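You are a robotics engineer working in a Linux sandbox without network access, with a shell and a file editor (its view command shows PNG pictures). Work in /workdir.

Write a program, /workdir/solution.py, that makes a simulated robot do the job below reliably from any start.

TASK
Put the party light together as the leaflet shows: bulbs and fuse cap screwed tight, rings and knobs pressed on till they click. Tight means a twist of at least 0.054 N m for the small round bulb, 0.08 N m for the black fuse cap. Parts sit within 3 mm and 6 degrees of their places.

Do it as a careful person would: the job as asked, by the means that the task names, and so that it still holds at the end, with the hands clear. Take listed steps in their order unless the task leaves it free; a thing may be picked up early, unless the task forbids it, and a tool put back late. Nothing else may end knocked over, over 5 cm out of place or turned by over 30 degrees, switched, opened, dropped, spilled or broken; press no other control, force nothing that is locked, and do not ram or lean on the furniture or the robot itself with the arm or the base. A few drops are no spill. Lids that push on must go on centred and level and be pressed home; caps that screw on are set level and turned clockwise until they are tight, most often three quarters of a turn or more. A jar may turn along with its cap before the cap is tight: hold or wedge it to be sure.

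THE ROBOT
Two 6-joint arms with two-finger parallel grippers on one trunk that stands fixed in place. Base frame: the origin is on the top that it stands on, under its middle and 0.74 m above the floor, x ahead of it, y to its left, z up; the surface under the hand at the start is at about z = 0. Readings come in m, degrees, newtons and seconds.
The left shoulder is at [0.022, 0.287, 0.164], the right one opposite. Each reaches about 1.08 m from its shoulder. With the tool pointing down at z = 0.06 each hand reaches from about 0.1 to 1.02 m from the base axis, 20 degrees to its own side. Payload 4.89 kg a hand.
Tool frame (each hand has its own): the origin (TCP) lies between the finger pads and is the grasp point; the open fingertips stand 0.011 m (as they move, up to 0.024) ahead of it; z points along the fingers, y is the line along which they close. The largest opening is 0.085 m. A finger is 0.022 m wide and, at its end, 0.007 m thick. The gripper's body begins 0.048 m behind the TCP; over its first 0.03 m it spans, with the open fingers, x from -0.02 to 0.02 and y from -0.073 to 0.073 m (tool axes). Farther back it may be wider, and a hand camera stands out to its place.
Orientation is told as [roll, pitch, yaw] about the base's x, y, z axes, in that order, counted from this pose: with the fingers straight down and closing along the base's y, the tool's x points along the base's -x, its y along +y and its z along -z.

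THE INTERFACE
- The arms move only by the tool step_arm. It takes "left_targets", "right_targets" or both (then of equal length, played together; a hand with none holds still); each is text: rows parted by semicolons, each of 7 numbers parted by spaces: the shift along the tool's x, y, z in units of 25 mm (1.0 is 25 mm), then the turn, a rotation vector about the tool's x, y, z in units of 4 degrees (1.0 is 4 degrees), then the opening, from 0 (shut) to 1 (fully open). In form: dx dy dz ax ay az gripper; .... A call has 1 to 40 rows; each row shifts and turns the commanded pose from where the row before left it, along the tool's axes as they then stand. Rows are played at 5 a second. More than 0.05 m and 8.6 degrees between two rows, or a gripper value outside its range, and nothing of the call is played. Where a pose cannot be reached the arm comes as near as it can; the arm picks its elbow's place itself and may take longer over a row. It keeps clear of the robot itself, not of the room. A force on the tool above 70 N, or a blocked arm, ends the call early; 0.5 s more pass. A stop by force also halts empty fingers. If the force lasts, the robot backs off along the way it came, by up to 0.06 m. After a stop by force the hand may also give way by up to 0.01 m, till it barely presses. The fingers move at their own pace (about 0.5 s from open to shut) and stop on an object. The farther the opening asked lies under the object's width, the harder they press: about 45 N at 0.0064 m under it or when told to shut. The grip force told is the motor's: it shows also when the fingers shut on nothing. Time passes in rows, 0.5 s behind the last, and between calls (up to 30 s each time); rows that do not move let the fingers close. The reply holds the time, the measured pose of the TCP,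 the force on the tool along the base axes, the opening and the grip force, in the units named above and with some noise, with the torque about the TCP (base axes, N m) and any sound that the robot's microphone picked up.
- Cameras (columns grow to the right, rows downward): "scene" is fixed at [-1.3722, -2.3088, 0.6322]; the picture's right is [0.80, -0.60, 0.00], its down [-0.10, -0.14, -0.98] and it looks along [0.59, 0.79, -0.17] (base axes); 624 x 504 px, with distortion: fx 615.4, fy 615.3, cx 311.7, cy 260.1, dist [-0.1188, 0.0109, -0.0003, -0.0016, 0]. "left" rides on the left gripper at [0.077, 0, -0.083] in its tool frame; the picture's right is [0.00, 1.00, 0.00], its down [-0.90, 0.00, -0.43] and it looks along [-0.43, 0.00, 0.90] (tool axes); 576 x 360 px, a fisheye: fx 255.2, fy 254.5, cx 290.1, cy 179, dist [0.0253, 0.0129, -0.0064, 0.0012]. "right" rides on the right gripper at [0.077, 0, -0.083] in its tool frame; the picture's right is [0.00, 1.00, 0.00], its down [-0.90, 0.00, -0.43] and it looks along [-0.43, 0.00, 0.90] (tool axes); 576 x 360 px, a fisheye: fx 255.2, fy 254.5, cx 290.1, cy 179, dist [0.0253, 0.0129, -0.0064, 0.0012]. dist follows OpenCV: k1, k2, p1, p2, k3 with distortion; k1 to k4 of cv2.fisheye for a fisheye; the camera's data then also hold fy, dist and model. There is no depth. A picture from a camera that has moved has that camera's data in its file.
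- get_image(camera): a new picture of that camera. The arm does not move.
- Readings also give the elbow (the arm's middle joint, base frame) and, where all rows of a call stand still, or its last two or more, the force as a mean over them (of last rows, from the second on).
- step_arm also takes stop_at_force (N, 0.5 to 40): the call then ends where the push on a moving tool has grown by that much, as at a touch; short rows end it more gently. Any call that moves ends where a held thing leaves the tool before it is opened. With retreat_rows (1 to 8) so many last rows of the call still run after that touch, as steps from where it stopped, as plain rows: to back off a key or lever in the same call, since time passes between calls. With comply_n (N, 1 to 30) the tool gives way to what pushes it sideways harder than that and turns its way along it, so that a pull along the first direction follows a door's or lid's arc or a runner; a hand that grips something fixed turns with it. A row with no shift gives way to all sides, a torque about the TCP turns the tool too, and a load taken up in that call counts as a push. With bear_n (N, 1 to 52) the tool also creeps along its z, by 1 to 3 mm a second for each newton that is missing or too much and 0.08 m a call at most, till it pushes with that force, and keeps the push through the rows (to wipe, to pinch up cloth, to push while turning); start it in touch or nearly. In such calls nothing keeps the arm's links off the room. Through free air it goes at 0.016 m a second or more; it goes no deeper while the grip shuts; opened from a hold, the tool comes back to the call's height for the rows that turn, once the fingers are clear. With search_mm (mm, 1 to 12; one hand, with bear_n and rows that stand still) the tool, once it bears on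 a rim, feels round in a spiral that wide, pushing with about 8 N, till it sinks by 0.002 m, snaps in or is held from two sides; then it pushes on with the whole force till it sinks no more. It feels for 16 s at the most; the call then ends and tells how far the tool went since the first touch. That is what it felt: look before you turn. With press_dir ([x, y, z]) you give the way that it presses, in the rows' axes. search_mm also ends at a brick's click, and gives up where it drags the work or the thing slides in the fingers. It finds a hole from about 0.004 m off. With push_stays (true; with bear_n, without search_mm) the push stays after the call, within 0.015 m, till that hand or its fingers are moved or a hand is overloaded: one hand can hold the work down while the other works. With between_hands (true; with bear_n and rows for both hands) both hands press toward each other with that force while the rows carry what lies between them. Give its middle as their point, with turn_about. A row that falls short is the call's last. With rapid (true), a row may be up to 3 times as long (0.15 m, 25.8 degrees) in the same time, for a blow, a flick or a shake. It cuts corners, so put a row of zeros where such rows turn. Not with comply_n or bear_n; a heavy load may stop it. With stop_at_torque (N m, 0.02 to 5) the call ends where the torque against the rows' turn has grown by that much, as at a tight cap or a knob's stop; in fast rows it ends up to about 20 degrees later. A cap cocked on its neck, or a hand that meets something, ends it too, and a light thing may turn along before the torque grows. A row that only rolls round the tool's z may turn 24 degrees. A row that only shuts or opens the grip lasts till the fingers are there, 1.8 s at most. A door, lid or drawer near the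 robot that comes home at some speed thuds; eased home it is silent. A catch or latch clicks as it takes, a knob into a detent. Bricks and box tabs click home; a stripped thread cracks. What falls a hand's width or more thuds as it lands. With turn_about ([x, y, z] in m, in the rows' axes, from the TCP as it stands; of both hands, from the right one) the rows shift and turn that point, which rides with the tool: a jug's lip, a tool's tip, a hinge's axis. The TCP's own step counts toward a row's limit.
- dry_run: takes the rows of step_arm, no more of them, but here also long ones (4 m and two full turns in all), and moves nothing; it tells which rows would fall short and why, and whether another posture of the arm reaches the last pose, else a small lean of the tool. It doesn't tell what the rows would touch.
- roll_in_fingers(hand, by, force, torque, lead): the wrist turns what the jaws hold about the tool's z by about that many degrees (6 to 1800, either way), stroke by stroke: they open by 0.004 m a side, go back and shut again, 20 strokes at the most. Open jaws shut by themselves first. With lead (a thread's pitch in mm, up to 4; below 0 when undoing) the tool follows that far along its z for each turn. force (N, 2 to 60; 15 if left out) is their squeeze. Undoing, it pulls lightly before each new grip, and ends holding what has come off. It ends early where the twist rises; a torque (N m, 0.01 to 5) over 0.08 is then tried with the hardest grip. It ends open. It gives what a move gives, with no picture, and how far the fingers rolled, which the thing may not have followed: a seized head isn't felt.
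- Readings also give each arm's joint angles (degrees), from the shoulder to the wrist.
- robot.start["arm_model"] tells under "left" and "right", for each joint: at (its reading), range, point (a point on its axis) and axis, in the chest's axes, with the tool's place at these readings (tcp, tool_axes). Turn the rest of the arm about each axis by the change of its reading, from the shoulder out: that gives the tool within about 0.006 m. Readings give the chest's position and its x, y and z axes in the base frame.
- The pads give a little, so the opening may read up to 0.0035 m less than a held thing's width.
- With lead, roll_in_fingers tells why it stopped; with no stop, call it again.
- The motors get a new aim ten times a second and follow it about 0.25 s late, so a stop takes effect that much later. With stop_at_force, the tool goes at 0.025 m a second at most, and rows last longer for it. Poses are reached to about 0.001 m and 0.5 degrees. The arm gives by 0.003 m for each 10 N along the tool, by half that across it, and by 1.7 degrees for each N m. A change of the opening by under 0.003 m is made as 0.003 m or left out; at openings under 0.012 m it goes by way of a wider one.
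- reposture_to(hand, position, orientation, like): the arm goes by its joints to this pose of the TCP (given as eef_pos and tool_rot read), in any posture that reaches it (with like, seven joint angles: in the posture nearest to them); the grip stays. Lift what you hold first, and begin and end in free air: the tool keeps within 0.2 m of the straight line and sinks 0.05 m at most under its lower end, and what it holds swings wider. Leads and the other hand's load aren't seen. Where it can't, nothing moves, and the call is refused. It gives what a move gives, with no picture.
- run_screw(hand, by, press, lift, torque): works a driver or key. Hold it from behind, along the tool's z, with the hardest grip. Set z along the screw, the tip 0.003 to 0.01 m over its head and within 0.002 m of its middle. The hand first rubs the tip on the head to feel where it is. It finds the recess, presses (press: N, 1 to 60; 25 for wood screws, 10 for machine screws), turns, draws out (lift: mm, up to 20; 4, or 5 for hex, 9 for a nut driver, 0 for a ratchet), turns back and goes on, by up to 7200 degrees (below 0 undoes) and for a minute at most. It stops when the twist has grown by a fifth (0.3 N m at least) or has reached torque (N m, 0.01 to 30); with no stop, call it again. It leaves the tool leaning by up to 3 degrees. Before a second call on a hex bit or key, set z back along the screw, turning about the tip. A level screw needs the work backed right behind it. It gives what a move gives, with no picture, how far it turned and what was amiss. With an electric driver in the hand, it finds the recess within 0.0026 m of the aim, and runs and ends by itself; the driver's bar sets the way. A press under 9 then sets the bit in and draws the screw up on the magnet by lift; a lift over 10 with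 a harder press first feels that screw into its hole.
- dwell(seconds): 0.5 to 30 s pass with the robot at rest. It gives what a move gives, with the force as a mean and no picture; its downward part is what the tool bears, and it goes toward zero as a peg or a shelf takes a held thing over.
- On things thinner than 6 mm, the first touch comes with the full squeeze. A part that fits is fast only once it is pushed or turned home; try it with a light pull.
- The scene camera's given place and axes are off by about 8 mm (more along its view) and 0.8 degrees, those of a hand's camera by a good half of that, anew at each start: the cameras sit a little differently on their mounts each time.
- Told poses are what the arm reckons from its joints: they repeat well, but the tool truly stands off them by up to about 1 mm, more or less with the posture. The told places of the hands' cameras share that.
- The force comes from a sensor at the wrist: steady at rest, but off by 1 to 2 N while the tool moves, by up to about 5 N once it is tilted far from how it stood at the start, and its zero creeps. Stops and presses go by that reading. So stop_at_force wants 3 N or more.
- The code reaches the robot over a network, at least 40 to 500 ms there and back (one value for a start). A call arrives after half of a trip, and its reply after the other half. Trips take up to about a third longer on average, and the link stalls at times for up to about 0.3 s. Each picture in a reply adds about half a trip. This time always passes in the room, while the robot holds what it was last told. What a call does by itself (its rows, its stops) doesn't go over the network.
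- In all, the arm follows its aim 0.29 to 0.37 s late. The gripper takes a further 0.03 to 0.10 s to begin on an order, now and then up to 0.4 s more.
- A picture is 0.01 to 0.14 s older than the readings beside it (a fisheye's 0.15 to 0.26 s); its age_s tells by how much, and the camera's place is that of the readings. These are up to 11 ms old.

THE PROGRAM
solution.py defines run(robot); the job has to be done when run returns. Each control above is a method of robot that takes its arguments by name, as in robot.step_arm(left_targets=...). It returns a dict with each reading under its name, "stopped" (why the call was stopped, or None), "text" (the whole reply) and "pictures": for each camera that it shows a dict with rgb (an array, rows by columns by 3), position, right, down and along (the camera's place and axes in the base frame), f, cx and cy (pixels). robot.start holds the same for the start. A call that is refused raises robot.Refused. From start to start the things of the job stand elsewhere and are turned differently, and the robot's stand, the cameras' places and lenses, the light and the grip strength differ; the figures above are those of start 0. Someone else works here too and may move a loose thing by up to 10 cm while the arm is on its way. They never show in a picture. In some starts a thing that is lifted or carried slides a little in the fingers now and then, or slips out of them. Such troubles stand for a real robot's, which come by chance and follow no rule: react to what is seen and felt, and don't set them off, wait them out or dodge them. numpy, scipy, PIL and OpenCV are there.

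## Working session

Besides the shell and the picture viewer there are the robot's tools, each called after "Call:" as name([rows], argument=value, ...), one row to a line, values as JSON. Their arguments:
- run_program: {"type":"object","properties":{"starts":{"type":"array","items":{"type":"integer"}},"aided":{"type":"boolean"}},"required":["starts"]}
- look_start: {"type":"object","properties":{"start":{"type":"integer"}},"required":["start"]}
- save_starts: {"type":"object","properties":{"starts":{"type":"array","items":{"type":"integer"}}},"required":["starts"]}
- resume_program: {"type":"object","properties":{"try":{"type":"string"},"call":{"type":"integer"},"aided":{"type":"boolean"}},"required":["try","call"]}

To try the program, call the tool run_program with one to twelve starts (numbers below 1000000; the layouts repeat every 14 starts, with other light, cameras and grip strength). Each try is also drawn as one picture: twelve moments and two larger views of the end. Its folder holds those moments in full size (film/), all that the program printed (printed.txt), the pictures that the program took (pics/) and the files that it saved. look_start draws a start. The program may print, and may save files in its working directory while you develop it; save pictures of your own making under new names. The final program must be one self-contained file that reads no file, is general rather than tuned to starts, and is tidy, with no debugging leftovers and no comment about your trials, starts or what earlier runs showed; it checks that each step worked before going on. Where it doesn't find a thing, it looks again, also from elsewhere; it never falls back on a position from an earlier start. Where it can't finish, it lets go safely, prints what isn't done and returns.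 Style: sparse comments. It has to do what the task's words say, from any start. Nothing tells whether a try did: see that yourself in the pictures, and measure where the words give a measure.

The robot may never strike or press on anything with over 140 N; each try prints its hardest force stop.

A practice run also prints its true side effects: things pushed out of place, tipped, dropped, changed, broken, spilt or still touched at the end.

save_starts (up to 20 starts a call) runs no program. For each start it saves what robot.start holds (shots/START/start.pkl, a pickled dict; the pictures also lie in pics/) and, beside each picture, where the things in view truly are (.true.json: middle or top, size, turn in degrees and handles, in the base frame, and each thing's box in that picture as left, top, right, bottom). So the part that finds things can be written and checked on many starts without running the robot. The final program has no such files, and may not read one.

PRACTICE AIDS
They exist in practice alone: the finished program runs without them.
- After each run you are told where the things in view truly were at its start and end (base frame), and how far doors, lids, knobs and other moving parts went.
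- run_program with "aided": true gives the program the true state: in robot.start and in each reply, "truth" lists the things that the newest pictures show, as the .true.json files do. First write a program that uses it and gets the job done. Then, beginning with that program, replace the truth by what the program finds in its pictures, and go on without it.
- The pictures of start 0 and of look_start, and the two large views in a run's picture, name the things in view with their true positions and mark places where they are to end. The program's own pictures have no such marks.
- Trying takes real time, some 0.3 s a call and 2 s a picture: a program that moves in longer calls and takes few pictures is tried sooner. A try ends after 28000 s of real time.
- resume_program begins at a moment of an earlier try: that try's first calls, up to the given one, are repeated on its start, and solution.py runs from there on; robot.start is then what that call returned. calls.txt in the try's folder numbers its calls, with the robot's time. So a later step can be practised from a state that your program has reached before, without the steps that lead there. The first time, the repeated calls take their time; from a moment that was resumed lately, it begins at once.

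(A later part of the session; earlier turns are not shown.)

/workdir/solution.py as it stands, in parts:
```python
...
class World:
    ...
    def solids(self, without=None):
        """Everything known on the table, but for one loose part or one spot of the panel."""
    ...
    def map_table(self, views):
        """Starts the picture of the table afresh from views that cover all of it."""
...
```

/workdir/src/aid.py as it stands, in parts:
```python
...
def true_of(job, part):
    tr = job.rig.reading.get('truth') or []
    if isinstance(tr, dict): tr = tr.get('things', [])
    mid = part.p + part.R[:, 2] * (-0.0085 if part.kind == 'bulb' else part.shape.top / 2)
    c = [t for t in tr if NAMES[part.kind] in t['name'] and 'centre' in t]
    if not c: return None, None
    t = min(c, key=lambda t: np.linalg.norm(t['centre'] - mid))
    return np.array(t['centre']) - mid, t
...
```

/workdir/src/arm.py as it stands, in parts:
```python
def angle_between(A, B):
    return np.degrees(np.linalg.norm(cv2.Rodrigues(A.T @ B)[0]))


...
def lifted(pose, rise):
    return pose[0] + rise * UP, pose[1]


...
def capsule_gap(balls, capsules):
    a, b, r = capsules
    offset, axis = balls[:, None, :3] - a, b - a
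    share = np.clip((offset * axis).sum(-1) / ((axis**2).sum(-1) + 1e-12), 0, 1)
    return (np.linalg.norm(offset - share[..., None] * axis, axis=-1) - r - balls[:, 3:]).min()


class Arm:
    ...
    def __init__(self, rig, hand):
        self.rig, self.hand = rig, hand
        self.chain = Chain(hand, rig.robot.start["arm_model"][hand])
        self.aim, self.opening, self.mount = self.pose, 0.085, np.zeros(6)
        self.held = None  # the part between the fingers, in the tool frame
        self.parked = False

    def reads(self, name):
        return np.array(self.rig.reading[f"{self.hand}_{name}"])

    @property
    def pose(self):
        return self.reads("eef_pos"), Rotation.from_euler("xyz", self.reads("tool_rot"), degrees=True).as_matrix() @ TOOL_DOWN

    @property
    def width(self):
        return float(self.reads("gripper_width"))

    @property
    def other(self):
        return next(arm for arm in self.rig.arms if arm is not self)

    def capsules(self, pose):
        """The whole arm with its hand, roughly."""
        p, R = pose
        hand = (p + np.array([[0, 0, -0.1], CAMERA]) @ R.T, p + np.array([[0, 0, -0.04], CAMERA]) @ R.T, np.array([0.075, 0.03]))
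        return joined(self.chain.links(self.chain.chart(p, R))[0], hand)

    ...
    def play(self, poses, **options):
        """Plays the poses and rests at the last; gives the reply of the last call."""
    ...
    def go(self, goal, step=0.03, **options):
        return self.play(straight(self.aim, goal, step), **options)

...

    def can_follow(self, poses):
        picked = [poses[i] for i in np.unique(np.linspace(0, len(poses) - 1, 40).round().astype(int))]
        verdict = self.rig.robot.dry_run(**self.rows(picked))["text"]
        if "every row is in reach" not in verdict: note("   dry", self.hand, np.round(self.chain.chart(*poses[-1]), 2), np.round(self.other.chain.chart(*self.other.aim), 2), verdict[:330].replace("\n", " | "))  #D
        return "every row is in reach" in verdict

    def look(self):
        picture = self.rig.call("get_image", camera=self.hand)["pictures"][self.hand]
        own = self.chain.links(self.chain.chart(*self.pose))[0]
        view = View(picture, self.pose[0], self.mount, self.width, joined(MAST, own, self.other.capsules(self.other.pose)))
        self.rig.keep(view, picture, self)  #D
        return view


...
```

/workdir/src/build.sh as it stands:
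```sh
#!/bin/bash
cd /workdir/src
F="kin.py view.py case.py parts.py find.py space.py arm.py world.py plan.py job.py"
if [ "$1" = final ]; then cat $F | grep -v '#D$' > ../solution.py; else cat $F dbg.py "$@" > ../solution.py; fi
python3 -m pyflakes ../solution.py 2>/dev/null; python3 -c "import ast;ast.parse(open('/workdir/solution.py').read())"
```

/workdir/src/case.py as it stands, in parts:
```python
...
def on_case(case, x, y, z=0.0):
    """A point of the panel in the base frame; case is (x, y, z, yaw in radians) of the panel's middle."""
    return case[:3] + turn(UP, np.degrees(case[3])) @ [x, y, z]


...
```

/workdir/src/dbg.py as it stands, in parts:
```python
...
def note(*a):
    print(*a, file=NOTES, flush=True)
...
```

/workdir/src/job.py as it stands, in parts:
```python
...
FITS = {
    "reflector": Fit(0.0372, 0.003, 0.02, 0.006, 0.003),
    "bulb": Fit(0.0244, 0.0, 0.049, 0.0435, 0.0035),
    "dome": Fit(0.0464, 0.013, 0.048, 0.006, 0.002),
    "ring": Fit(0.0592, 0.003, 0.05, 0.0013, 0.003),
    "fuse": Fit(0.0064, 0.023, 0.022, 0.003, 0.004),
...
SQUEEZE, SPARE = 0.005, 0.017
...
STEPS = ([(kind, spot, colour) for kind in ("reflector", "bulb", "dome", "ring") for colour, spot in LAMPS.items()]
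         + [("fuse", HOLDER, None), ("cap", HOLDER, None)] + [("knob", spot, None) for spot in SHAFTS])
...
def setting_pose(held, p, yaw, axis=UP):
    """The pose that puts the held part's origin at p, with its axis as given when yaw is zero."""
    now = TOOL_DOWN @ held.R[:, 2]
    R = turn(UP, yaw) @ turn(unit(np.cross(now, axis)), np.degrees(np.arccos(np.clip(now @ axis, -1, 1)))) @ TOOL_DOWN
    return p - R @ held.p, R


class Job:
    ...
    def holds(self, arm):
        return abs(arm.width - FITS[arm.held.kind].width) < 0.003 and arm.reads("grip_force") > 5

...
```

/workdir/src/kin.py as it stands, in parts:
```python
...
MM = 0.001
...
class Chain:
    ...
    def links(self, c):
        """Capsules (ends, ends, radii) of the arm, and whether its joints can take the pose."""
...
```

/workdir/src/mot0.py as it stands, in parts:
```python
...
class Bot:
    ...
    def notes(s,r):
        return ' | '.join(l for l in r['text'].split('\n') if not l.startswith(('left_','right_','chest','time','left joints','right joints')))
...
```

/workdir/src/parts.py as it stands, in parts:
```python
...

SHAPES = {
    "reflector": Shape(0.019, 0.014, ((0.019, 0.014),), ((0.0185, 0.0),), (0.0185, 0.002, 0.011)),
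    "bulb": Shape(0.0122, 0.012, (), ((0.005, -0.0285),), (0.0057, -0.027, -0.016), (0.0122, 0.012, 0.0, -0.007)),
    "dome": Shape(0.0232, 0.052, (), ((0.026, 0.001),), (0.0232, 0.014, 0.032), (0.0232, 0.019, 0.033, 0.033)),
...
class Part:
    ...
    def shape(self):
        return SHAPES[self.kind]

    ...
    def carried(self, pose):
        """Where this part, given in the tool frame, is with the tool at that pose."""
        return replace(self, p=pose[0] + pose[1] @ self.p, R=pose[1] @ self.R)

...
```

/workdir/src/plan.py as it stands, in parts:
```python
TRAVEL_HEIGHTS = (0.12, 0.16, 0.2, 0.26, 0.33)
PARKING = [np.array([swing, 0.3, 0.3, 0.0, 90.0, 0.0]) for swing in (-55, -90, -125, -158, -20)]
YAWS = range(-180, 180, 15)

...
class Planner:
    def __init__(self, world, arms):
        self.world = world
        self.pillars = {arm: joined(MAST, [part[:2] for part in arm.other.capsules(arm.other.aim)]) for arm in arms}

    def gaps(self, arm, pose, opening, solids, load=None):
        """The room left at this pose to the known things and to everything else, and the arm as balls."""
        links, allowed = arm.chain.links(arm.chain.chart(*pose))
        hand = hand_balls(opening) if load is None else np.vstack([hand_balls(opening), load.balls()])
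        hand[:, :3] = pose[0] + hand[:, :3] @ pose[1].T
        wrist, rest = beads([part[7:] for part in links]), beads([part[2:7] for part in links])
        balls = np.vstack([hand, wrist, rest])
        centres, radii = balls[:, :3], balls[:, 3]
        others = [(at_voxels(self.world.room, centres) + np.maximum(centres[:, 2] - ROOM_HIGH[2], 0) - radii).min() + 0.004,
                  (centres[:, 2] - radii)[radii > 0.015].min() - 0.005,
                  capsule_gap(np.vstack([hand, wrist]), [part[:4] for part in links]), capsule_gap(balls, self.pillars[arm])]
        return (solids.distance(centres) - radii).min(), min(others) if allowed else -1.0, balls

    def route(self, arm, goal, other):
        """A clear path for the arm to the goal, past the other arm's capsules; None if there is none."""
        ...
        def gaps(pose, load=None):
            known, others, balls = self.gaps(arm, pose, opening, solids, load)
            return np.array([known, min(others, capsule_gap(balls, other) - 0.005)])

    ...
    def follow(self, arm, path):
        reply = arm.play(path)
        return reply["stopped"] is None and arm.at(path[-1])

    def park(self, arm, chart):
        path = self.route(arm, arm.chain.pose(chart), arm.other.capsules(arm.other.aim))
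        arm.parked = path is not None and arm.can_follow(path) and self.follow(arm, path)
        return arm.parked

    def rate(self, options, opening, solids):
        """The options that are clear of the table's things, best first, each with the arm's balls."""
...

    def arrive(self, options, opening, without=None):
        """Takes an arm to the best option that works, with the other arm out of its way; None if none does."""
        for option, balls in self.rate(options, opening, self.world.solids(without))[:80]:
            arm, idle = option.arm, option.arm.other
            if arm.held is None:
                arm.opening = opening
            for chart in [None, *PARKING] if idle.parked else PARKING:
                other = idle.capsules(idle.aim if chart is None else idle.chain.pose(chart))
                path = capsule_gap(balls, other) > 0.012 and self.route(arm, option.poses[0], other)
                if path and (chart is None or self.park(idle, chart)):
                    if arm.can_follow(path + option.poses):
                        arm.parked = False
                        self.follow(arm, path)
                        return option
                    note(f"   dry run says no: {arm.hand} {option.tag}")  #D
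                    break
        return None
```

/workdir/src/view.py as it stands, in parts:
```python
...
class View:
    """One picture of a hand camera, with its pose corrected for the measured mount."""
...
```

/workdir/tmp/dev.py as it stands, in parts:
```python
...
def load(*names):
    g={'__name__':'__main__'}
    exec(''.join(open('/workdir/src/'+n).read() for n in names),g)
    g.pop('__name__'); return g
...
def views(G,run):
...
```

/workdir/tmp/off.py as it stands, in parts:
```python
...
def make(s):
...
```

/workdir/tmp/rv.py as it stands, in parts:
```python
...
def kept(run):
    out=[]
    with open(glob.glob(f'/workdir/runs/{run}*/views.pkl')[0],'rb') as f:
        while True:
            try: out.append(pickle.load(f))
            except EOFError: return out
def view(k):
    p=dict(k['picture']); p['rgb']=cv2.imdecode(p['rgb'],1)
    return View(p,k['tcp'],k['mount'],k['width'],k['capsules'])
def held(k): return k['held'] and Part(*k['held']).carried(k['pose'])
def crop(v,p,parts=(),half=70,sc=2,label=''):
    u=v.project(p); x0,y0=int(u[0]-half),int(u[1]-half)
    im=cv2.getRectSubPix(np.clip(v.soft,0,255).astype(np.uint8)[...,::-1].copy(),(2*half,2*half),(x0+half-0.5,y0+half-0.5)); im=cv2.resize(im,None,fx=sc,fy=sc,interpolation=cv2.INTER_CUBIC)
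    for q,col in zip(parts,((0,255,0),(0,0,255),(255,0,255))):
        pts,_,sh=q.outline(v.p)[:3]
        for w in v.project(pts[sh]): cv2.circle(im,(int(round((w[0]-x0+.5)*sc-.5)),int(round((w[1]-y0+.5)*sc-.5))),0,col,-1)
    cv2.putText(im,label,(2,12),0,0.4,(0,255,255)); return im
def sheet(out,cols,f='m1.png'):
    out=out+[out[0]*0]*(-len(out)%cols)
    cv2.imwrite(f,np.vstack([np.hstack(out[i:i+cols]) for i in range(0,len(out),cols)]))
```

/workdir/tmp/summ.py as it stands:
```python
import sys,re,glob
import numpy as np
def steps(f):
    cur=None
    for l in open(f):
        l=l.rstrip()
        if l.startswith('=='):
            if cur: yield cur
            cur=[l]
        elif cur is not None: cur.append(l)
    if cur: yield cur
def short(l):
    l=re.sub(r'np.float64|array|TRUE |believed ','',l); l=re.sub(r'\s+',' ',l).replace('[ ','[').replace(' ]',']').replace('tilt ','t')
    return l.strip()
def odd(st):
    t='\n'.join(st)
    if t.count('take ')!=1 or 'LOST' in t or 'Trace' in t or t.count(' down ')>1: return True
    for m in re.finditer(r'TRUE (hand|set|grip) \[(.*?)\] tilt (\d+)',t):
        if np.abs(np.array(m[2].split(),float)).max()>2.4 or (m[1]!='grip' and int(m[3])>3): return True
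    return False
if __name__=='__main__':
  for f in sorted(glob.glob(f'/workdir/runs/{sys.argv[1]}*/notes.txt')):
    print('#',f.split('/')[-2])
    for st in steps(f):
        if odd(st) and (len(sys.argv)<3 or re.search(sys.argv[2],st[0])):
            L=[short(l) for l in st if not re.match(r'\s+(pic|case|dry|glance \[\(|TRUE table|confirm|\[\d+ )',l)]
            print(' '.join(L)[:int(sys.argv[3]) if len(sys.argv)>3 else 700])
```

```bash
cd /workdir/tmp && cat > t3.py <<'E'
from summ import *
from collections import defaultdict
D=defaultdict(list); H=defaultdict(list)
for f in sorted(glob.glob('/workdir/runs/022*/notes.txt')):
    for st in steps(f):
        kind=st[0].split()[1]; prev=''
        for l in st:
            m=re.match(r'\s+TRUE (table|grip|hand|set) \[(.*?)\] tilt (\d+)',l)
            if m:
                d=np.array(m[2].split(),float)
                if np.abs(d).max()<14: D[kind,m[1]+(prev.split()[0] if m[1]=='table' else '')].append([*d,int(m[3])])
            m=re.match(r'\s+down (\S+)',l)
            if m: H[kind].append(float(m[1]))
            prev=l
for k in sorted(D):
    a=np.array(D[k]); r=np.hypot(a[:,0],a[:,1])
    if k[1] in('tableglance','tableconfirm','grip','set'): print(k,len(a),'mean',np.round(a[:,:3].mean(0),1),'r50/90/max',np.round(np.percentile(r,[50,90,100]),1))
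for k in H: print(k,' '.join(f'{h:.0f}' if h>7 else f'{h:.1f}' for h in sorted(H[k])))
E
python3 t3.py; grep -h -A30 "no way to bulb" ../runs/022_start115/notes.txt | grep -v "pic\|search" | head; awk '/== bulb blue/,/== dome red/' ../runs/022_start115/notes.txt | grep -v "pic\|search\|TRUE\|case" | cut -c1-150
```

```text
('bulb', 'grip') 42 mean [ 0.3 -0.1  0.5] r50/90/max [0.7 1.3 2.3]
('bulb', 'set') 23 mean [-0.5  0.1 -0.2] r50/90/max [0.8 2.2 3.1]
('bulb', 'tableconfirm') 41 mean [-0.  -0.1 -0.2] r50/90/max [0.7 1.7 2.1]
('bulb', 'tableglance') 39 mean [ 0.1  0.  -0.2] r50/90/max [0.9 1.6 2.2]
('dome', 'grip') 34 mean [ 0.  -0.1  0.3] r50/90/max [0.6 1.5 8.6]
('dome', 'set') 27 mean [-0.1 -0.1 -0.2] r50/90/max [0.9 1.8 3.1]
('dome', 'tableconfirm') 34 mean [-0.   0.2 -0.3] r50/90/max [0.6 1.3 7.8]
('dome', 'tableglance') 35 mean [-0.1  0.2 -0.3] r50/90/max [0.6 1.4 7.7]
('fuse', 'grip') 5 mean [ 0.   0.2 -0.2] r50/90/max [0.7 1.6 1.7]
('fuse', 'set') 5 mean [ 0.6  0.3 -3. ] r50/90/max [0.6 1.3 1.6]
('fuse', 'tableconfirm') 9 mean [0.7 0.4 0. ] r50/90/max [0.9 1.8 1.9]
('knob', 'grip') 2 mean [-1.2  0.5 -0.2] r50/90/max [1.3 1.8 1.9]
('knob', 'set') 1 mean [0.8 0.5 0.1] r50/90/max [0.9 0.9 0.9]
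('knob', 'tableconfirm') 3 mean [ 1.2 -0.7  0.2] r50/90/max [2.  2.2 2.2]
('knob', 'tableglance') 1 mean [ 1.8 -1.   0.2] r50/90/max [2.1 2.1 2.1]
('reflector', 'grip') 32 mean [ 0.1 -0.1  0. ] r50/90/max [0.7 1.1 1.8]
('reflector', 'set') 32 mean [-0.4 -0.1 -0.1] r50/90/max [0.9 1.8 2.4]
('reflector', 'tableconfirm') 33 mean [ 0.1 -0.1  0. ] r50/90/max [0.6 1.  1.8]
('reflector', 'tableglance') 33 mean [0.2 0.1 0. ] r50/90/max [ 0.8  2.  10.5]
('ring', 'grip') 27 mean [ 0.1  0.1 -0.5] r50/90/max [0.6 1.2 3.4]
('ring', 'set') 18 mean [-0.2  0.3  0.1] r50/90/max [0.8 1.4 1.9]
('ring', 'tableconfirm') 28 mean [-0.4 -0.5  0.5] r50/90/max [ 0.7  1.3 14.8]
('ring', 'tableglance') 29 mean [-0.2 -0.6  0.5] r50/90/max [ 0.9  1.4 14.8]
reflector -0.5 -0.5 -0.5 -0.4 -0.4 -0.1 0.0 0.1 0.1 0.2 0.4 0.5 0.6 0.9 1.3 1.4 1.4 1.5 6.2 8 9 9 10 10 10 11 11 11 11 11 12 13
bulb -0.7 -0.6 -0.3 -0.2 -0.1 -0.1 -0.0 -0.0 0.2 0.2 0.2 0.2 0.4 0.6 0.6 2.2 2.2 2.2 2.6 2.7 2.8 2.8 2.9 3.0 3.3 3.3 3.4 3.4 3.4 3.5 3.5 3.6 3.6 3.6 3.7 3.7 3.9 4.0 4.0 4.0 4.0 4.1 4.1 4.1 4.1 4.2 4.2 4.2 4.3 4.3 4.4 4.5 4.7 4.7 4.9 5.0 5.0 5.0 5.1 5.1 5.2 5.2 5.2 5.2 5.2 5.3 5.3 5.3 5.4 5.4 5.5 5.5 5.5 5.6 5.9
dome -0.6 -0.6 -0.6 -0.6 -0.5 -0.4 -0.3 -0.3 -0.2 -0.1 -0.1 0.0 0.0 0.0 0.1 0.1 0.1 0.2 0.3 0.4 0.4 0.5 0.9 1.0 13 13 14 38 38 38 38 38 38 38 38 38 38 38 39 39 39 39 40 40 40 40 41
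ring -0.3 -0.1 -0.1 -0.0 0.2 0.3 0.4 0.4 0.5 0.5 0.5 0.5 0.6 0.7 0.8 1.2 1.4 2.3 2.3 25 26 27 30 32
fuse -0.5 -0.3 -0.1 0.4 0.5 16 16
cap 0.6 0.8 0.9 0.9 1.1
knob -0.1 0.1 1.4 8 8 8 8 8 9 9
   no way to bulb [0.2058531  0.14864702 0.0121    ]
   dry left [-98.86   0.09   0.14  24.74  93.73  -8.04] [-54.61   0.3    0.3   -0.1   90.1    0.09] left hand would fall short: row 9 (row 9: the arm would meet the robot's body; short by 0.018 m and 4.0 degrees; no clear posture reaches the last pose from here; it does with the tool turned by [-11.0, 10.0, -4.0] degrees about the base axes)
   dry run says no: left ()
== bulb blue t=637.2 call 238
   no way to bulb [0.2058531  0.14864702 0.0121    ]
   dry left [-98.86   0.09   0.14  24.74  93.73  -8.04] [-54.61   0.3    0.3   -0.1   90.1    0.09] left hand would fall short: row 9 (row 9: the arm 
   dry run says no: left ()
calibration left [   -6.9    -0.6    -1.4    -0.9    10.7     1.4   326.7    51.4    58.  -1563.2   831.4]
calibration right [   -4.2     1.2    -5.8    -0.7     0.6     3.7   327.3    50.6    58.  -1561.6   878.4]
yellow dome(0.35,0.45)0.94 blue dome(0.42,0.31)0.93 knob(0.13,-0.28)0.92 red dome(0.18,0.34)0.90 ring(0.39,-0.20)0.85 knob(0.48,-0.41)0.83 ring(0.08,-
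take bulb [0.205 0.149 0.012] left (0, 40)
   glance [(array([-0.1,  0.2]), np.float64(0.79))]
   confirm [-0.1  0.3] 1.1 0.73
   grip 0.0244 17.6
   seat (-60,)
   [316 step] stopped in row 6 (left hand): the force on the tool changed by as much as was asked; the commanded pose now lies on the row's line, as f
   down 2.6 [-0.5  1.7  0. ]
   rolled 1050.0 None z 48.1
   [326 roll] stopped: the twist at the wrist rose to the torque asked for
   rolled 8.0 the twist at the wrist rose to the torque asked for z 48.3
== dome red t=915.4 call 329
```

```bash
cd /workdir/tmp && cat > t4.py <<'E'
from rv import *
out=[]
for run,col in (('022_start117','green'),('022_start112','red'),('022_start112','yellow'),('022_start124','blue')):
    K=[k for k in kept(run) if k['step'] and k['step'][0]=='bulb' and k['step'][2]==col]
    i=[n for n,k in enumerate(K) if k['stage']=='seat'][0]
    for k in (K[i-2],K[i-1],K[i],K[i+1]):
        v=view(k); h=held(k)
        if h is None:
            c=[Part(*p) for p in k['parts'] if p[0]=='bulb']; h=min(c,key=lambda p:np.linalg.norm(p.p-k['tcp']))
        out.append(crop(v,h.p-0.012*h.R[:,2],[h],half=55,sc=2,label=f"{run[-3:]} {k['n']} {k['stage']}"))
sheet(out,4)
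E
python3 t4.py
```

```text
(no output)
```

View /workdir/tmp/m1.png

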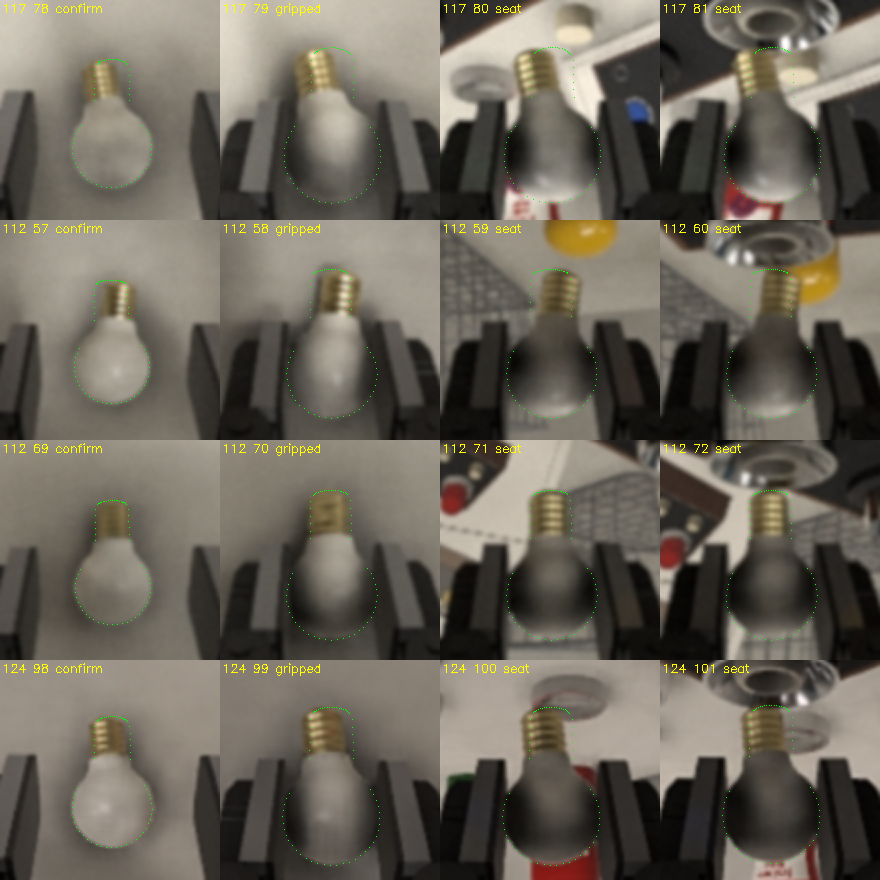

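```bash
cd /workdir && head -3 runs/022_start112/calls.txt | cut -c1-150; sed -n 205,222p runs/022_start112/calls.txt | cut -c1-110; grep -c dry runs/022_start112/calls.txt; awk '/== bulb yellow/,0' runs/022_start112/notes.txt | grep -v "case\|TRUE" | sed -n 12,24p | cut -c1-100; cat src/x1.py | head -8
```

```text
1 1.5 s step_arm
2 4.1 s step_arm
3 4.2 s get_image
205 404.6 s step_arm
206 405.0 s dry_run
207 411.4 s step_arm
208 411.5 s get_image
209 413.9 s step_arm
210 414.0 s get_image
211 415.5 s step_arm
212 417.6 s step_arm
213 419.0 s step_arm
214 419.1 s get_image
215 421.1 s step_arm
216 423.1 s step_arm
217 423.2 s dry_run
218 427.4 s step_arm
219 427.5 s get_image
220 429.3 s step_arm
221 429.4 s get_image
222 430.9 s step_arm
44
   glance [(array([ 0.1, -1.6]), np.float64(0.74))]
   pic 69 confirm
   confirm [-0.   0.1] 1.9 0.73
   grip 0.0248 28.5
   pic 70 gripped
   seat (45,)
   pic 71 seat
   pic 72 seat
   [194 step] stopped in row 4 (right hand): the force on the tool changed by as much as was asked; 
   down 5.2 [-0.5  0.2  0.4]
   pic 73 seat
   [198 step] stopped in row 4 (right hand): the force on the tool changed by as much as was asked; 
   down 5.2 [0.  0.2 0.6]
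def run(robot):
    rig=Rig(robot); L,R=rig.arms['left'],rig.arms['right']
    out={}
    def views(arm,c,yaws):
        V=[]
        for dx,dy,z,yaw,pitch in yaws:
            A=tool_axes(yaw,pitch); arm.swing(np.array([c[0]+dx,c[1]+dy,z])-0.03*A[:,0]*0,A); V.append(arm.look())
        return calibrate(V,arm.mount)
```

```bash
cd /workdir/tmp && cat > t1.py <<'E'
from off import *
job=make(0); A={a.hand:a for a in job.arms}; a=A['right']
for sw in (-55,-90,-125,-158,-20):
    o=a.other.capsules(a.other.chain.pose([sw,0.3,0.3,0,90,0]))
    print(sw,[round(capsule_gap(job.planner.gaps(a,a.chain.pose([58,0.73,z,0,90,0]),0.06,job.world.solids())[2],o),3) for z in (0.08,0.12,0.16,0.2)],
       [round(capsule_gap(job.planner.gaps(a,a.chain.pose([58,0.73,0.16,0,90,r]),0.06,job.world.solids())[2],o),3) for r in (-120,-60,60,120,180)])
L=a.chain.links(np.array([58,0.73,0.16,0,90,0]))[0]; print(np.round(np.c_[L[0],L[1],L[2]],3)[5:])
L=a.other.chain.links(np.array([-125,0.3,0.3,0,90,0]))[0]; print(np.round(np.c_[L[0],L[1],L[2]],3)[:5])
E
python3 t1.py; grep -h "^   dry [lr]" ../runs/022_start125/notes.txt | awk '{print}' | grep -o "\] \[ *-[0-9]*" | sort | uniq -c
```

```text
-55 [np.float64(0.034), np.float64(0.033), np.float64(0.036), np.float64(0.053)] [np.float64(0.07), np.float64(0.056), np.float64(0.032), np.float64(0.048), np.float64(0.036)]
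-90 [np.float64(0.053), np.float64(0.044), np.float64(0.034), np.float64(0.024)] [np.float64(0.034), np.float64(0.034), np.float64(0.034), np.float64(0.028), np.float64(0.034)]
-125 [np.float64(0.077), np.float64(0.059), np.float64(0.041), np.float64(0.022)] [np.float64(0.041), np.float64(0.041), np.float64(0.041), np.float64(0.041), np.float64(0.041)]
-158 [np.float64(0.144), np.float64(0.112), np.float64(0.083), np.float64(0.059)] [np.float64(0.083), np.float64(0.083), np.float64(0.083), np.float64(0.083), np.float64(0.083)]
-20 [np.float64(0.014), np.float64(0.013), np.float64(0.013), np.float64(0.019)] [np.float64(0.013), np.float64(0.013), np.float64(0.013), np.float64(0.013), np.float64(0.009)]
[[ 0.188 -0.203  0.506  0.388  0.118  0.402  0.04 ]
 [ 0.405  0.107  0.402  0.28   0.185  0.402  0.04 ]
 [ 0.274  0.175  0.402  0.339  0.279  0.402  0.04 ]
 [ 0.333  0.27   0.422  0.333  0.27   0.342  0.04 ]]
[[0.06  0.42  0.02  0.06  0.42  0.03  0.076]
 [0.06  0.42  0.06  0.06  0.42  0.184 0.06 ]
 [0.06  0.42  0.164 0.189 0.511 0.164 0.06 ]
 [0.173 0.499 0.164 0.283 0.342 0.543 0.052]
 [0.192 0.278 0.543 0.291 0.347 0.543 0.057]]
     78 ] [-124
     23 ] [-125
      7 ] [-89
      6 ] [-90
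```

```bash
cd /workdir && python3 - <<'E'
s=open('/workdir/src/plan.py').read()
s=s.replace('''PARKING = [np.array([swing, 0.3, 0.3, 0.0, 90.0, 0.0]) for swing in (-55, -90, -125, -158, -20)]
''','''PARKING = [np.array([swing, reach, 0.3, 0.0, 90.0, 0.0]) for swing, reach in ((-55, 0.33), (-90, 0.3), (-130, 0.38), (-160, 0.48))]
WALL_X, BETWEEN_ARMS = 0.705, 0.035
''')
s=s.replace('''(centres[:, 2] - radii)[radii > 0.015].min() - 0.005,
''','''(centres[:, 2] - radii)[radii > 0.015].min() - 0.005, WALL_X - (centres[:, 0] + radii).max(),
''')
s=s.replace("capsule_gap(balls, other) - 0.005)","capsule_gap(balls, other) - BETWEEN_ARMS)")
a=s.index("    def arrive(")
s=s[:a]+'''    def reach(self, option, balls):
        """Moves the other arm out of the way and this one to the option's first pose."""
        arm, idle = option.arm, option.arm.other
        places = [(chart, idle.capsules(idle.chain.pose(chart))) for chart in PARKING]
        places = [(None, idle.capsules(idle.aim))] * idle.parked + places
        for chart, other in sorted(places, key=lambda place: -min(capsule_gap(balls, place[1]), 0.08)):
            path = capsule_gap(balls, other) > BETWEEN_ARMS + 0.01 and self.route(arm, option.poses[0], other)
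            if path and (chart is None or self.park(idle, chart)):
                if not arm.can_follow(path + option.poses):
                    return False
                arm.parked = False
                return self.follow(arm, path) or (arm.held is not None and not arm.holds())
        return False

    def retire(self):
        """Takes both arms out of the way."""
        for arm in self.arms * 2:
            if not arm.parked:
                any(self.park(arm, chart) for chart in PARKING)

    def arrive(self, options, opening, without=None):
        """Takes an arm to the best option that works; None if none does. The way also ends where a held part is lost."""
        rated = self.rate(options, opening, self.world.solids(without))[:60]
        for afresh in (False, True) if rated else ():
            if afresh:
                self.retire()
            for option, balls in rated:
                if option.arm.held is None:
                    option.arm.opening = opening
                if self.reach(option, balls):
                    return option
        return None
'''
s=s.replace("        self.world = world\n","        self.world, self.arms = world, arms\n")
open('/workdir/src/plan.py','w').write(s)
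s=open('/workdir/src/arm.py').read()
s=s.replace('''    def can_follow(self, poses):''','''    def holds(self):
        return abs(self.width - self.held.shape.width) < 0.003 and self.reads("grip_force") > 5

    def can_follow(self, poses):''')
open('/workdir/src/arm.py','w').write(s)
s=open('/workdir/src/parts.py').read()
s=s.replace('''

SHAPES = {''','''
    @property
    def width(self):
        return 2 * self.radius


SHAPES = {''')
open('/workdir/src/parts.py','w').write(s)
E
cat > src/lab.py <<'E'

import glob, types
def kept(run):
    out = []
    with open(glob.glob(f'/workdir/runs/{run}*/views.pkl')[0], 'rb') as f:
        while True:
            try: out.append(pickle.load(f))
            except EOFError: return out
def old_view(k):
    p = dict(k['picture']); p['rgb'] = cv2.imdecode(p['rgb'], 1)
    return View(p, k['tcp'], k['mount'], k['width'], k['capsules'])
def restore(robot, run, pic, mapped=True):
    K = kept(run); k = K[pic]
    model = pickle.load(open(f'/workdir/shots/{int(run.split("start")[1]) % 14}/start.pkl', 'rb'))['arm_model']
    class Proxy:
        start = {**robot.start, 'arm_model': model}
        def __getattr__(self, n): return getattr(robot, n)
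    job = Job(Proxy())
    mounts = {q['hand']: q['mount'] for q in K[:pic + 1] + K[22:40]}
    job.world.case = K[22]['case']
    if mapped:
        V = [old_view({**q, 'mount': mounts[q['hand']]}) for q in K[:22]]
        job.world.map_table(V)
    job.world.case = k['case']
    job.world.parts = [Part(*p) for p in k['parts']]
    n = STEPS.index(tuple(k['step'])) if k['step'] else 0
    for kind, spot, _ in STEPS[:n]: job.world.stacks[spot].append((SHAPES[kind].radius, FITS[kind].rest + SHAPES[kind].top))
    for arm in job.arms:
        arm.mount = mounts[arm.hand]; arm.opening = arm.width; arm.parked = arm.hand != k['hand']
    arm = next(a for a in job.arms if a.hand == k['hand'])
    if k['held']:
        arm.held = Part(*k['held']); arm.opening = arm.held.shape.width - SQUEEZE
    STEP[:] = k['step']
    return job, arm, n
E
cat > tmp/callno.py <<'E'
import sys,glob,pickle
run=sys.argv[1]; d=glob.glob(f'/workdir/runs/{run}*')[0]
K=[]
with open(d+'/views.pkl','rb') as f:
    while True:
        try: k=pickle.load(f); K.append((k['call'],k['stage'],k['step']))
        except EOFError: break
rows=[l.split() for l in open(d+'/calls.txt') if 'dry' not in l]
for p in map(int,sys.argv[2:]):
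    i=K[p][0]-1
    while rows[i][-1]!='step_arm': i-=1
    print(p,K[p][1:],rows[i])
E
python3 tmp/callno.py 022_start112 72; python3 - <<'E'
import pickle
for s in (0,13,5): print(pickle.load(open(f'/workdir/shots/{s}/start.pkl','rb'))['arm_model']['left']['point'][0])
E
grep -A12 "== ring green" runs/022_start114/notes.txt | grep pic; grep -A14 "== dome yellow" runs/022_start113/notes.txt | grep pic
```

```text
72 ('seat', ['bulb', (-0.044, 0.028), 'yellow']) ['220', '429.3', 's', 'step_arm']
[0.06, 0.42, 0.0]
[0.06, 0.42, 0.0]
[0.06, 0.42, 0.0]
   pic 136 glance
   pic 137 confirm
   pic 138 gripped
   pic 139 seat
   pic 103 glance
   pic 104 confirm
   pic 105 gripped
   pic 106 seat
```

```bash
cd /workdir && cat > src/x1.py <<'E'
def run(robot):
    job, arm, n = restore(robot, '022_start112', 72, mapped=False)
    kind, spot, _ = STEP; fit = FITS[kind]; W = job.world
    def pose_at(z, o=(0, 0)):
        return setting_pose(arm.held, on_case(W.case, *spot, z) + [*o, 0], 45)
    def where():
        return (arm.held.carried(arm.pose).p - on_case(W.case, *spot, fit.rest)) * 1000
    print('tool x', np.round(arm.aim[1][:, 0], 2))
    for i in np.arange(-3, 3.1, 1):
        row = []
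        for j in np.arange(-3, 3.1, 1):
            o = np.array([i, j]) * MM
            arm.go(pose_at(fit.entry + 0.003, o))
            f0, t0 = arm.reads('wrist_force'), arm.reads('torque')
            arm.go(pose_at(fit.rest - 0.001, o), 0.002, stop_at_force=4)
            w = where(); f = arm.reads('wrist_force') - f0
            row.append(f"{w[2]:4.1f}({f[0]:4.1f},{f[1]:4.1f},{f[2]:4.1f})")
            note(i, j, np.round(w, 1), f, arm.reads('torque') - t0)
            arm.go(lifted(arm.aim, fit.entry + 0.003 - fit.rest - w[2] * MM))
        print(i, ' '.join(row))
    arm.look(); print(true_of(job, arm.held.carried(arm.pose)))
E
src/build.sh aid.py lab.py x1.py
```

```text
(no output)
```

Call:
resume_program(try="022_start112", call=220, aided=true)

```text
start 112: the program ran to its end; ended at 637 s after 148 calls; force stops 0; side effects: party bulb is still touched; picture: runs/023_start112/film.png
truly, at the start (base frame, m): party light case middle [0.353, -0.007, 0.039], turned -91.0 degrees; lamp reflector middle [0.296, 0.43, 0.007], turned -86.0 degrees; red lamp dome middle [0.013, 0.198, 0.026], turned -86.0 degrees; lamp reflector middle [0.151, 0.114, 0.007], turned 126.0 degrees; yellow lamp dome middle [0.398, 0.278, 0.026], turned -11.0 degrees; lamp reflector middle [0.222, 0.222, 0.007], turned -121.0 degrees; green lamp dome middle [0.193, 0.348, 0.026], turned -37.0 degrees; lamp reflector middle [0.348, 0.359, 0.007], turned 133.0 degrees; blue lamp dome middle [0.311, 0.266, 0.026], turned 170.0 degrees; cartridge fuse middle [0.228, -0.436, 0.021], turned -90.0 degrees; small round bulb middle [0.218, -0.045, 0.01], turned -107.0 degrees; chrome dome ring middle [0.162, 0.036, 0.007], turned -94.0 degrees; small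 round bulb middle [0.348, -0.246, 0.01], turned -153.0 degrees; small round bulb middle [0.146, -0.526, 0.01], turned 56.0 degrees; chrome dome ring middle [0.358, -0.503, 0.007], turned -80.0 degrees; small round bulb middle [0.157, -0.326, 0.01], turned 144.0 degrees
truly, at the end (base frame, m): party light case middle [0.353, -0.008, 0.039], turned -91.0 degrees; lamp reflector middle [0.376, -0.14, 0.071], turned 154.0 degrees; red lamp dome middle [0.013, 0.198, 0.026], turned -86.0 degrees; lamp reflector middle [0.382, 0.124, 0.071], turned -145.0 degrees; yellow lamp dome middle [0.398, 0.278, 0.026], turned -11.0 degrees; lamp reflector middle [0.38, 0.035, 0.071], turned -106.0 degrees; green lamp dome middle [0.193, 0.348, 0.026], turned -37.0 degrees; lamp reflector middle [0.378, -0.052, 0.071], turned 13.0 degrees; blue lamp dome middle [0.311, 0.266, 0.026], turned 170.0 degrees; cartridge fuse middle [0.228, -0.436, 0.021], turned -90.0 degrees; small round bulb middle [0.383, 0.124, 0.085], turned 166.0 degrees; chrome dome ring middle [0.162, 0.036, 0.007], turned -94.0 degrees; small round bulb middle [0.385, 0.04, 0.1], turned 134.0 degrees; small round bulb middle [0.146, -0.526, 0.01], turned 56.0 degrees; chrome dome ring middle [0.358, -0.503, 0.007], turned -80.0 degrees; small round bulb middle [0.157, -0.326, 0.01], turned 144.0 degrees
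tool x [-0.51 -0.51 -0.7 ]
-3.0  4.9( 0.0, 0.8, 0.0)  0.3( 3.3, 0.0,-1.2)  0.3( 0.3, 0.0, 1.5)  4.6(-0.2,-0.6, 0.2)  5.1( 0.1,-0.4, 0.4)  5.8(-0.2,-0.1, 0.4)  6.4(-0.3,-0.3, 1.0)
-2.0  4.5(-0.3, 0.3, 0.1)  0.3( 0.1, 0.6, 1.0)  0.3( 0.4,-0.1, 0.6)  4.6(-0.2,-0.2, 0.4)  5.3(-0.1,-0.7, 0.3)  5.7( 0.2,-0.4, 0.8)  6.1( 0.3,-0.7, 0.4)
-1.0  4.5(-0.9, 0.1, 0.0)  3.8(-0.1,-0.3,-0.3)  0.5( 0.0, 0.5, 1.4)  4.4(-1.2,-1.0, 1.6)  5.1(-0.9,-0.8, 1.2)  5.5(-0.8,-0.9, 1.3)  5.8(-0.4, 0.4, 0.2)
0.0  4.7(-0.5, 0.0, 0.6)  4.2(-0.2, 0.4, 0.1)  4.2( 0.0,-0.3, 0.1)  4.8(-0.3, 0.5,-0.5)  4.9(-0.5,-0.7, 0.5)  5.2( 0.3, 0.1, 0.4)  6.4(-0.4,-0.4, 0.2)
1.0  5.4(-0.4,-0.6,-0.1)  3.6( 0.5,-0.2, 0.3)  4.6(-0.3,-0.1, 0.1)  4.7(-0.2,-0.2, 0.2)  4.6( 0.5, 0.0, 0.2)  5.7(-0.4,-0.6, 0.1)  5.5( 0.1,-0.6, 0.5)
2.0  5.2(-0.6, 0.1, 0.1)  5.1(-0.5, 0.3, 0.5)  4.9(-0.2,-0.4, 0.1)  5.0(-0.5, 0.0, 0.6)  5.1( 0.3, 0.0, 0.6)  5.3(-0.4, 0.1, 0.2)  6.4( 0.6, 0.4, 0.7)
3.0  5.2(-0.6, 0.0, 0.4)  5.9(-0.4, 0.5, 0.7)  5.1(-0.4, 0.3, 0.6)  5.2(-0.1,-0.3, 0.4)  5.4(-0.1,-0.1, 0.6)  5.6(-0.3,-0.1, 0.5)  6.1(-0.3, 0.2, 0.6)
(array([-0.00034999,  0.00024149,  0.00039087]), {'name': 'small round bulb', 'centre': [0.385, 0.04, 0.1], 'size': [0.025, 0.024, 0.041], 'yaw': 134.0, 'tilt': 6, 'foot_top_z': [0.078, 0.122]})
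```

```bash
cd /workdir && cat > src/x1.py <<'E'
def run(robot):
    job, arm, n = restore(robot, '022_start112', 72, mapped=False)
    kind, spot, _ = STEP; fit = FITS[kind]; W = job.world
    def pose_at(z, o=(0, 0)):
        return setting_pose(arm.held, on_case(W.case, *spot, z) + [*o, 0], 45)
    def where():
        return (arm.held.carried(arm.pose).p - on_case(W.case, *spot, fit.rest)) * 1000
    def tilt():
        arm.look(); return true_of(job, arm.held.carried(arm.pose))[1]['tilt']
    for bear in (3, 5):
      for o in ((0, 0), (-2, 1.5), (-4.5, -3), (0, -3.5), (-1, -1)):
        o = np.array(o) * MM
        arm.go(pose_at(fit.entry + 0.003, o))
        arm.go(pose_at(fit.rest - 0.001, o), 0.0007, stop_at_force=3)
        w0 = where(); t = job.rig.reading['time']
        r = arm.play([arm.aim], bear_n=bear, search_mm=4, press_dir=list(-arm.aim[1][2]))
        w = where()
        print(bear, np.round(w0, 1), '->', np.round(w, 1), 'tilt', tilt(), round(job.rig.reading['time'] - t), (r['stopped'] or '')[:45], arm.reads('wrist_force'))
        arm.go(lifted(arm.aim, fit.entry + 0.003 - fit.rest - w[2] * MM))
E
src/build.sh aid.py lab.py x1.py
```

```text
(no output)
```

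Call:
resume_program(try="022_start112", call=220, aided=true)

```text
start 112: the program ran to its end; ended at 577 s after 50 calls; force stops 0; side effects: party bulb is still touched; picture: runs/024_start112/film.png
truly, at the start (base frame, m): party light case middle [0.353, -0.007, 0.039], turned -91.0 degrees; lamp reflector middle [0.296, 0.43, 0.007], turned -86.0 degrees; red lamp dome middle [0.013, 0.198, 0.026], turned -86.0 degrees; lamp reflector middle [0.151, 0.114, 0.007], turned 126.0 degrees; yellow lamp dome middle [0.398, 0.278, 0.026], turned -11.0 degrees; lamp reflector middle [0.222, 0.222, 0.007], turned -121.0 degrees; green lamp dome middle [0.193, 0.348, 0.026], turned -37.0 degrees; lamp reflector middle [0.348, 0.359, 0.007], turned 133.0 degrees; blue lamp dome middle [0.311, 0.266, 0.026], turned 170.0 degrees; cartridge fuse middle [0.228, -0.436, 0.021], turned -90.0 degrees; small round bulb middle [0.218, -0.045, 0.01], turned -107.0 degrees; chrome dome ring middle [0.162, 0.036, 0.007], turned -94.0 degrees; small round bulb middle [0.348, -0.246, 0.01], turned -153.0 degrees; small round bulb middle [0.146, -0.526, 0.01], turned 56.0 degrees; chrome dome ring middle [0.358, -0.503, 0.007], turned -80.0 degrees; small round bulb middle [0.157, -0.326, 0.01], turned 144.0 degrees
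truly, at the end (base frame, m): party light case middle [0.353, -0.009, 0.039], turned -92.0 degrees; lamp reflector middle [0.376, -0.141, 0.071], turned 153.0 degrees; red lamp dome middle [0.013, 0.198, 0.026], turned -86.0 degrees; lamp reflector middle [0.383, 0.123, 0.071], turned -145.0 degrees; yellow lamp dome middle [0.398, 0.278, 0.026], turned -11.0 degrees; lamp reflector middle [0.38, 0.034, 0.071], turned -106.0 degrees; green lamp dome middle [0.193, 0.348, 0.026], turned -37.0 degrees; lamp reflector middle [0.379, -0.053, 0.071], turned 13.0 degrees; blue lamp dome middle [0.311, 0.266, 0.026], turned 170.0 degrees; cartridge fuse middle [0.228, -0.436, 0.021], turned -90.0 degrees; small round bulb middle [0.383, 0.122, 0.085], turned 166.0 degrees; chrome dome ring middle [0.162, 0.036, 0.007], turned -94.0 degrees; small round bulb middle [0.381, 0.035, 0.101], turned 132.0 degrees; small round bulb middle [0.146, -0.526, 0.01], turned 56.0 degrees; chrome dome ring middle [0.358, -0.503, 0.007], turned -80.0 degrees; small round bulb middle [0.157, -0.326, 0.01], turned 144.0 degrees
3 [-0.  -0.1  5.1] -> [-1.6 -0.4  0.6] tilt 0 6 stopped in row 3 (right hand): it sank and be [-0.1  0.1  1.1]
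3 [-1.8  1.3  4.8] -> [-1.4 -0.2  0.3] tilt 0 6 stopped in row 3 (right hand): it sank and be [ 0.6 -0.5  1.1]
3 [-4.2 -3.1  6. ] -> [-1.9 -0.5 -0.1] tilt 0 12 stopped in row 3 (right hand): it sank and be [ 0.1 -0.7  0.7]
3 [ 0.3 -3.   5.4] -> [-1.7 -1.7  0.4] tilt 0 6 stopped in row 3 (right hand): it sank and be [0.  0.3 1. ]
3 [-1.4 -1.7  0.1] -> [-1.2 -1.3  1.7] tilt 1 17  [-1.9  2.4  0.1]
5 [-0.  -0.9  3.7] -> [-1.  -1.2 -0.1] tilt 0 18  [ 0.1 10.4  3.3]
5 [-2.2  1.6  5.9] -> [-0.8 -1.7  0.1] tilt 0 6 stopped in row 3 (right hand): it sank and be [-0.3  0.   0.6]
5 [-4.4 -2.3  6.2] -> [-2.  -2.6 -0. ] tilt 0 12 stopped in row 3 (right hand): it sank and be [1.1 1.2 1.3]
5 [-0.3 -3.9  4.3] -> [-2.1 -3.2  0. ] tilt 0 6 stopped in row 3 (right hand): it sank and be [ 0.1 -0.8  0.9]
5 [-1.4 -0.9  4.7] -> [-1.1 -2.4  0.4] tilt 0 6 stopped in row 3 (right hand): it sank and be [ 0.7 -1.3  1. ]
```

```bash
cd /workdir && python3 tmp/callno.py 022_start114 140; cat > src/x1.py <<'E'
def run(robot):
    job, arm, n = restore(robot, '022_start114', 140, mapped=False)
    kind, spot, _ = STEP; fit = FITS[kind]; W = job.world
    def pose_at(z, o=(0, 0)):
        return setting_pose(arm.held, on_case(W.case, *spot, z) + [*o, 0], -45)
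    def where():
        return (arm.held.carried(arm.pose).p - on_case(W.case, *spot, fit.rest)) * 1000
    def tilt():
        arm.look(); return true_of(job, arm.held.carried(arm.pose))[1]['tilt'], np.round(true_of(job, Part('dome', on_case(W.case, *spot, 0.006), np.eye(3)))[0][:2] * 1000, 1)
    print(tilt())
    for mode in ('comply', 'plain'):
      for o in ((0, 0), (-2, 1.5), (2.5, 2.5), (0, -3.5)):
        o = np.array(o) * MM
        arm.go(pose_at(fit.entry + 0.003, o)); t = job.rig.reading['time']
        r = arm.go(pose_at(fit.rest - 0.001, o), 0.001, stop_at_force=3, **(dict(comply_n=1.5) if mode == 'comply' else {}))
        out = [mode, o * 1000, np.round(where(), 1), round(angle_between(arm.pose[1], pose_at(0)[1]), 1)]
        for _ in range(3):
            if where()[2] < 3: break
            r = arm.play([arm.aim], bear_n=3, search_mm=4, press_dir=list(-arm.aim[1][2]))
            out += ['->', np.round(where(), 1), (r['stopped'] or '')[30:50]]
        w = where()
        print(*out, 'tilt', *tilt(), round(job.rig.reading['time'] - t), arm.reads('wrist_force'))
        arm.go(lifted(arm.aim, fit.entry + 0.003 - fit.rest - w[2] * MM), 0.005)
E
src/build.sh aid.py lab.py x1.py
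```

```text
140 ('seat', ['ring', (0.044, 0.028), 'green']) ['500', '1095.2', 's', 'step_arm']
```

Call:
resume_program(try="022_start114", call=500, aided=true)

```text
start 114: the program ran to its end; ended at 1252 s after 41 calls; force stops 0; side effects: party ring is still touched; picture: runs/025_start114/film.png
truly, at the start (base frame, m): party light case middle [0.301, -0.058, 0.039], turned -89.0 degrees; lamp reflector middle [0.423, 0.404, 0.007], turned 143.0 degrees; red lamp dome middle [0.125, 0.229, 0.026], turned -58.0 degrees; lamp reflector middle [0.226, 0.237, 0.007], turned 55.0 degrees; yellow lamp dome middle [0.415, 0.266, 0.026], turned 65.0 degrees; lamp reflector middle [0.422, -0.01, 0.007], turned -8.0 degrees; green lamp dome middle [0.129, -0.014, 0.026], turned 174.0 degrees; lamp reflector middle [0.11, 0.074, 0.007], turned -20.0 degrees; blue lamp dome middle [0.261, 0.377, 0.026], turned -11.0 degrees; cartridge fuse middle [0.215, -0.478, 0.021], turned -87.0 degrees; small round bulb middle [0.419, -0.316, 0.01], turned 69.0 degrees; chrome dome ring middle [0.132, -0.567, 0.007], turned -52.0 degrees; small round bulb middle [0.352, -0.287, 0.01], turned 146.0 degrees; chrome dome ring middle [0.341, -0.381, 0.007], turned 12.0 degrees; small round bulb middle [0.56, -0.327, 0.01], turned -130.0 degrees; chrome dome ring middle [0.473, -0.556, 0.007], turned -178.0 degrees
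truly, at the end (base frame, m): party light case middle [0.301, -0.059, 0.039], turned -89.0 degrees; lamp reflector middle [0.33, -0.19, 0.071], turned 63.0 degrees; red lamp dome middle [0.327, 0.074, 0.09], turned -58.0 degrees; lamp reflector middle [0.327, 0.074, 0.071], turned -80.0 degrees; yellow lamp dome middle [0.328, -0.014, 0.09], turned 95.0 degrees; lamp reflector middle [0.328, -0.014, 0.071], turned 22.0 degrees; green lamp dome middle [0.329, -0.103, 0.09], turned 116.0 degrees; lamp reflector middle [0.329, -0.102, 0.071], turned -4.0 degrees; blue lamp dome middle [0.331, -0.19, 0.09], turned -86.0 degrees; cartridge fuse middle [0.215, -0.478, 0.021], turned -87.0 degrees; small round bulb middle [0.326, 0.074, 0.085], turned 136.0 degrees; chrome dome ring middle [0.326, 0.074, 0.065], turned 93.0 degrees; small round bulb middle [0.33, -0.19, 0.085], turned 47.0 degrees; chrome dome ring middle [0.329, -0.103, 0.12], turned -15.0 degrees; small round bulb middle [0.328, -0.102, 0.085], turned 79.0 degrees; chrome dome ring middle [0.473, -0.556, 0.007], turned -178.0 degrees
(0, array([-0.8,  1. ]))
comply [0. 0.] [ 0.6 -0.1 31.9] 0.3 -> [-0.4  0.4 -0.6]  it sank and bears a tilt 1 [0.2 0. ] 12 [-0.9 -1.   1.2]
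comply [-2.   1.5] [-2.   1.2 32. ] 0.9 -> [-1.   0.4 -0.8]  it sank and bears a tilt 1 [-0.8  1. ] 14 [ 1.3 -1.7 -0.1]
comply [2.5 2.5] [ 2.   2.6 31.2] 1.8 -> [-0.7 -0.2 -0.8]  it sank and bears a tilt 2 [0.2 0. ] 16 [ 0.3 -0.6 -0.3]
comply [ 0.  -3.5] [ 0.  -3.2 32. ] 0.7 -> [-0.  -0.5 -0.7]  it sank and bears a tilt 3 [0.2 0. ] 17 [-1.7 -0.7  0.4]
plain [0. 0.] [0.6 0.3 1. ] 0.2 tilt 2 [0.2 0. ] 12 [ 0.6 -0.8 -1.3]
plain [-2.   1.5] [-2.4  1.2 32.2] 0.2 -> [-2.5  0.2  1.6]  it sank and bears a tilt 3 [-2.8  0. ] 15 [ 0.6 -0.9  0.3]
plain [2.5 2.5] [ 2.3  2.5 42.3] 0.3 -> [1.4 0.3 2.2]  it sank and bears a tilt 1 [1.2 1. ] 14 [-0.8 -1.2 -0.6]
plain [ 0.  -3.5] [-0.1 -3.1 31.4] 0.3 -> [ 0.1 -1.3 -0.7]  it sank and bears a tilt 5 [ 0.2 -1. ] 18 [-0.1  1.3  0.8]
```

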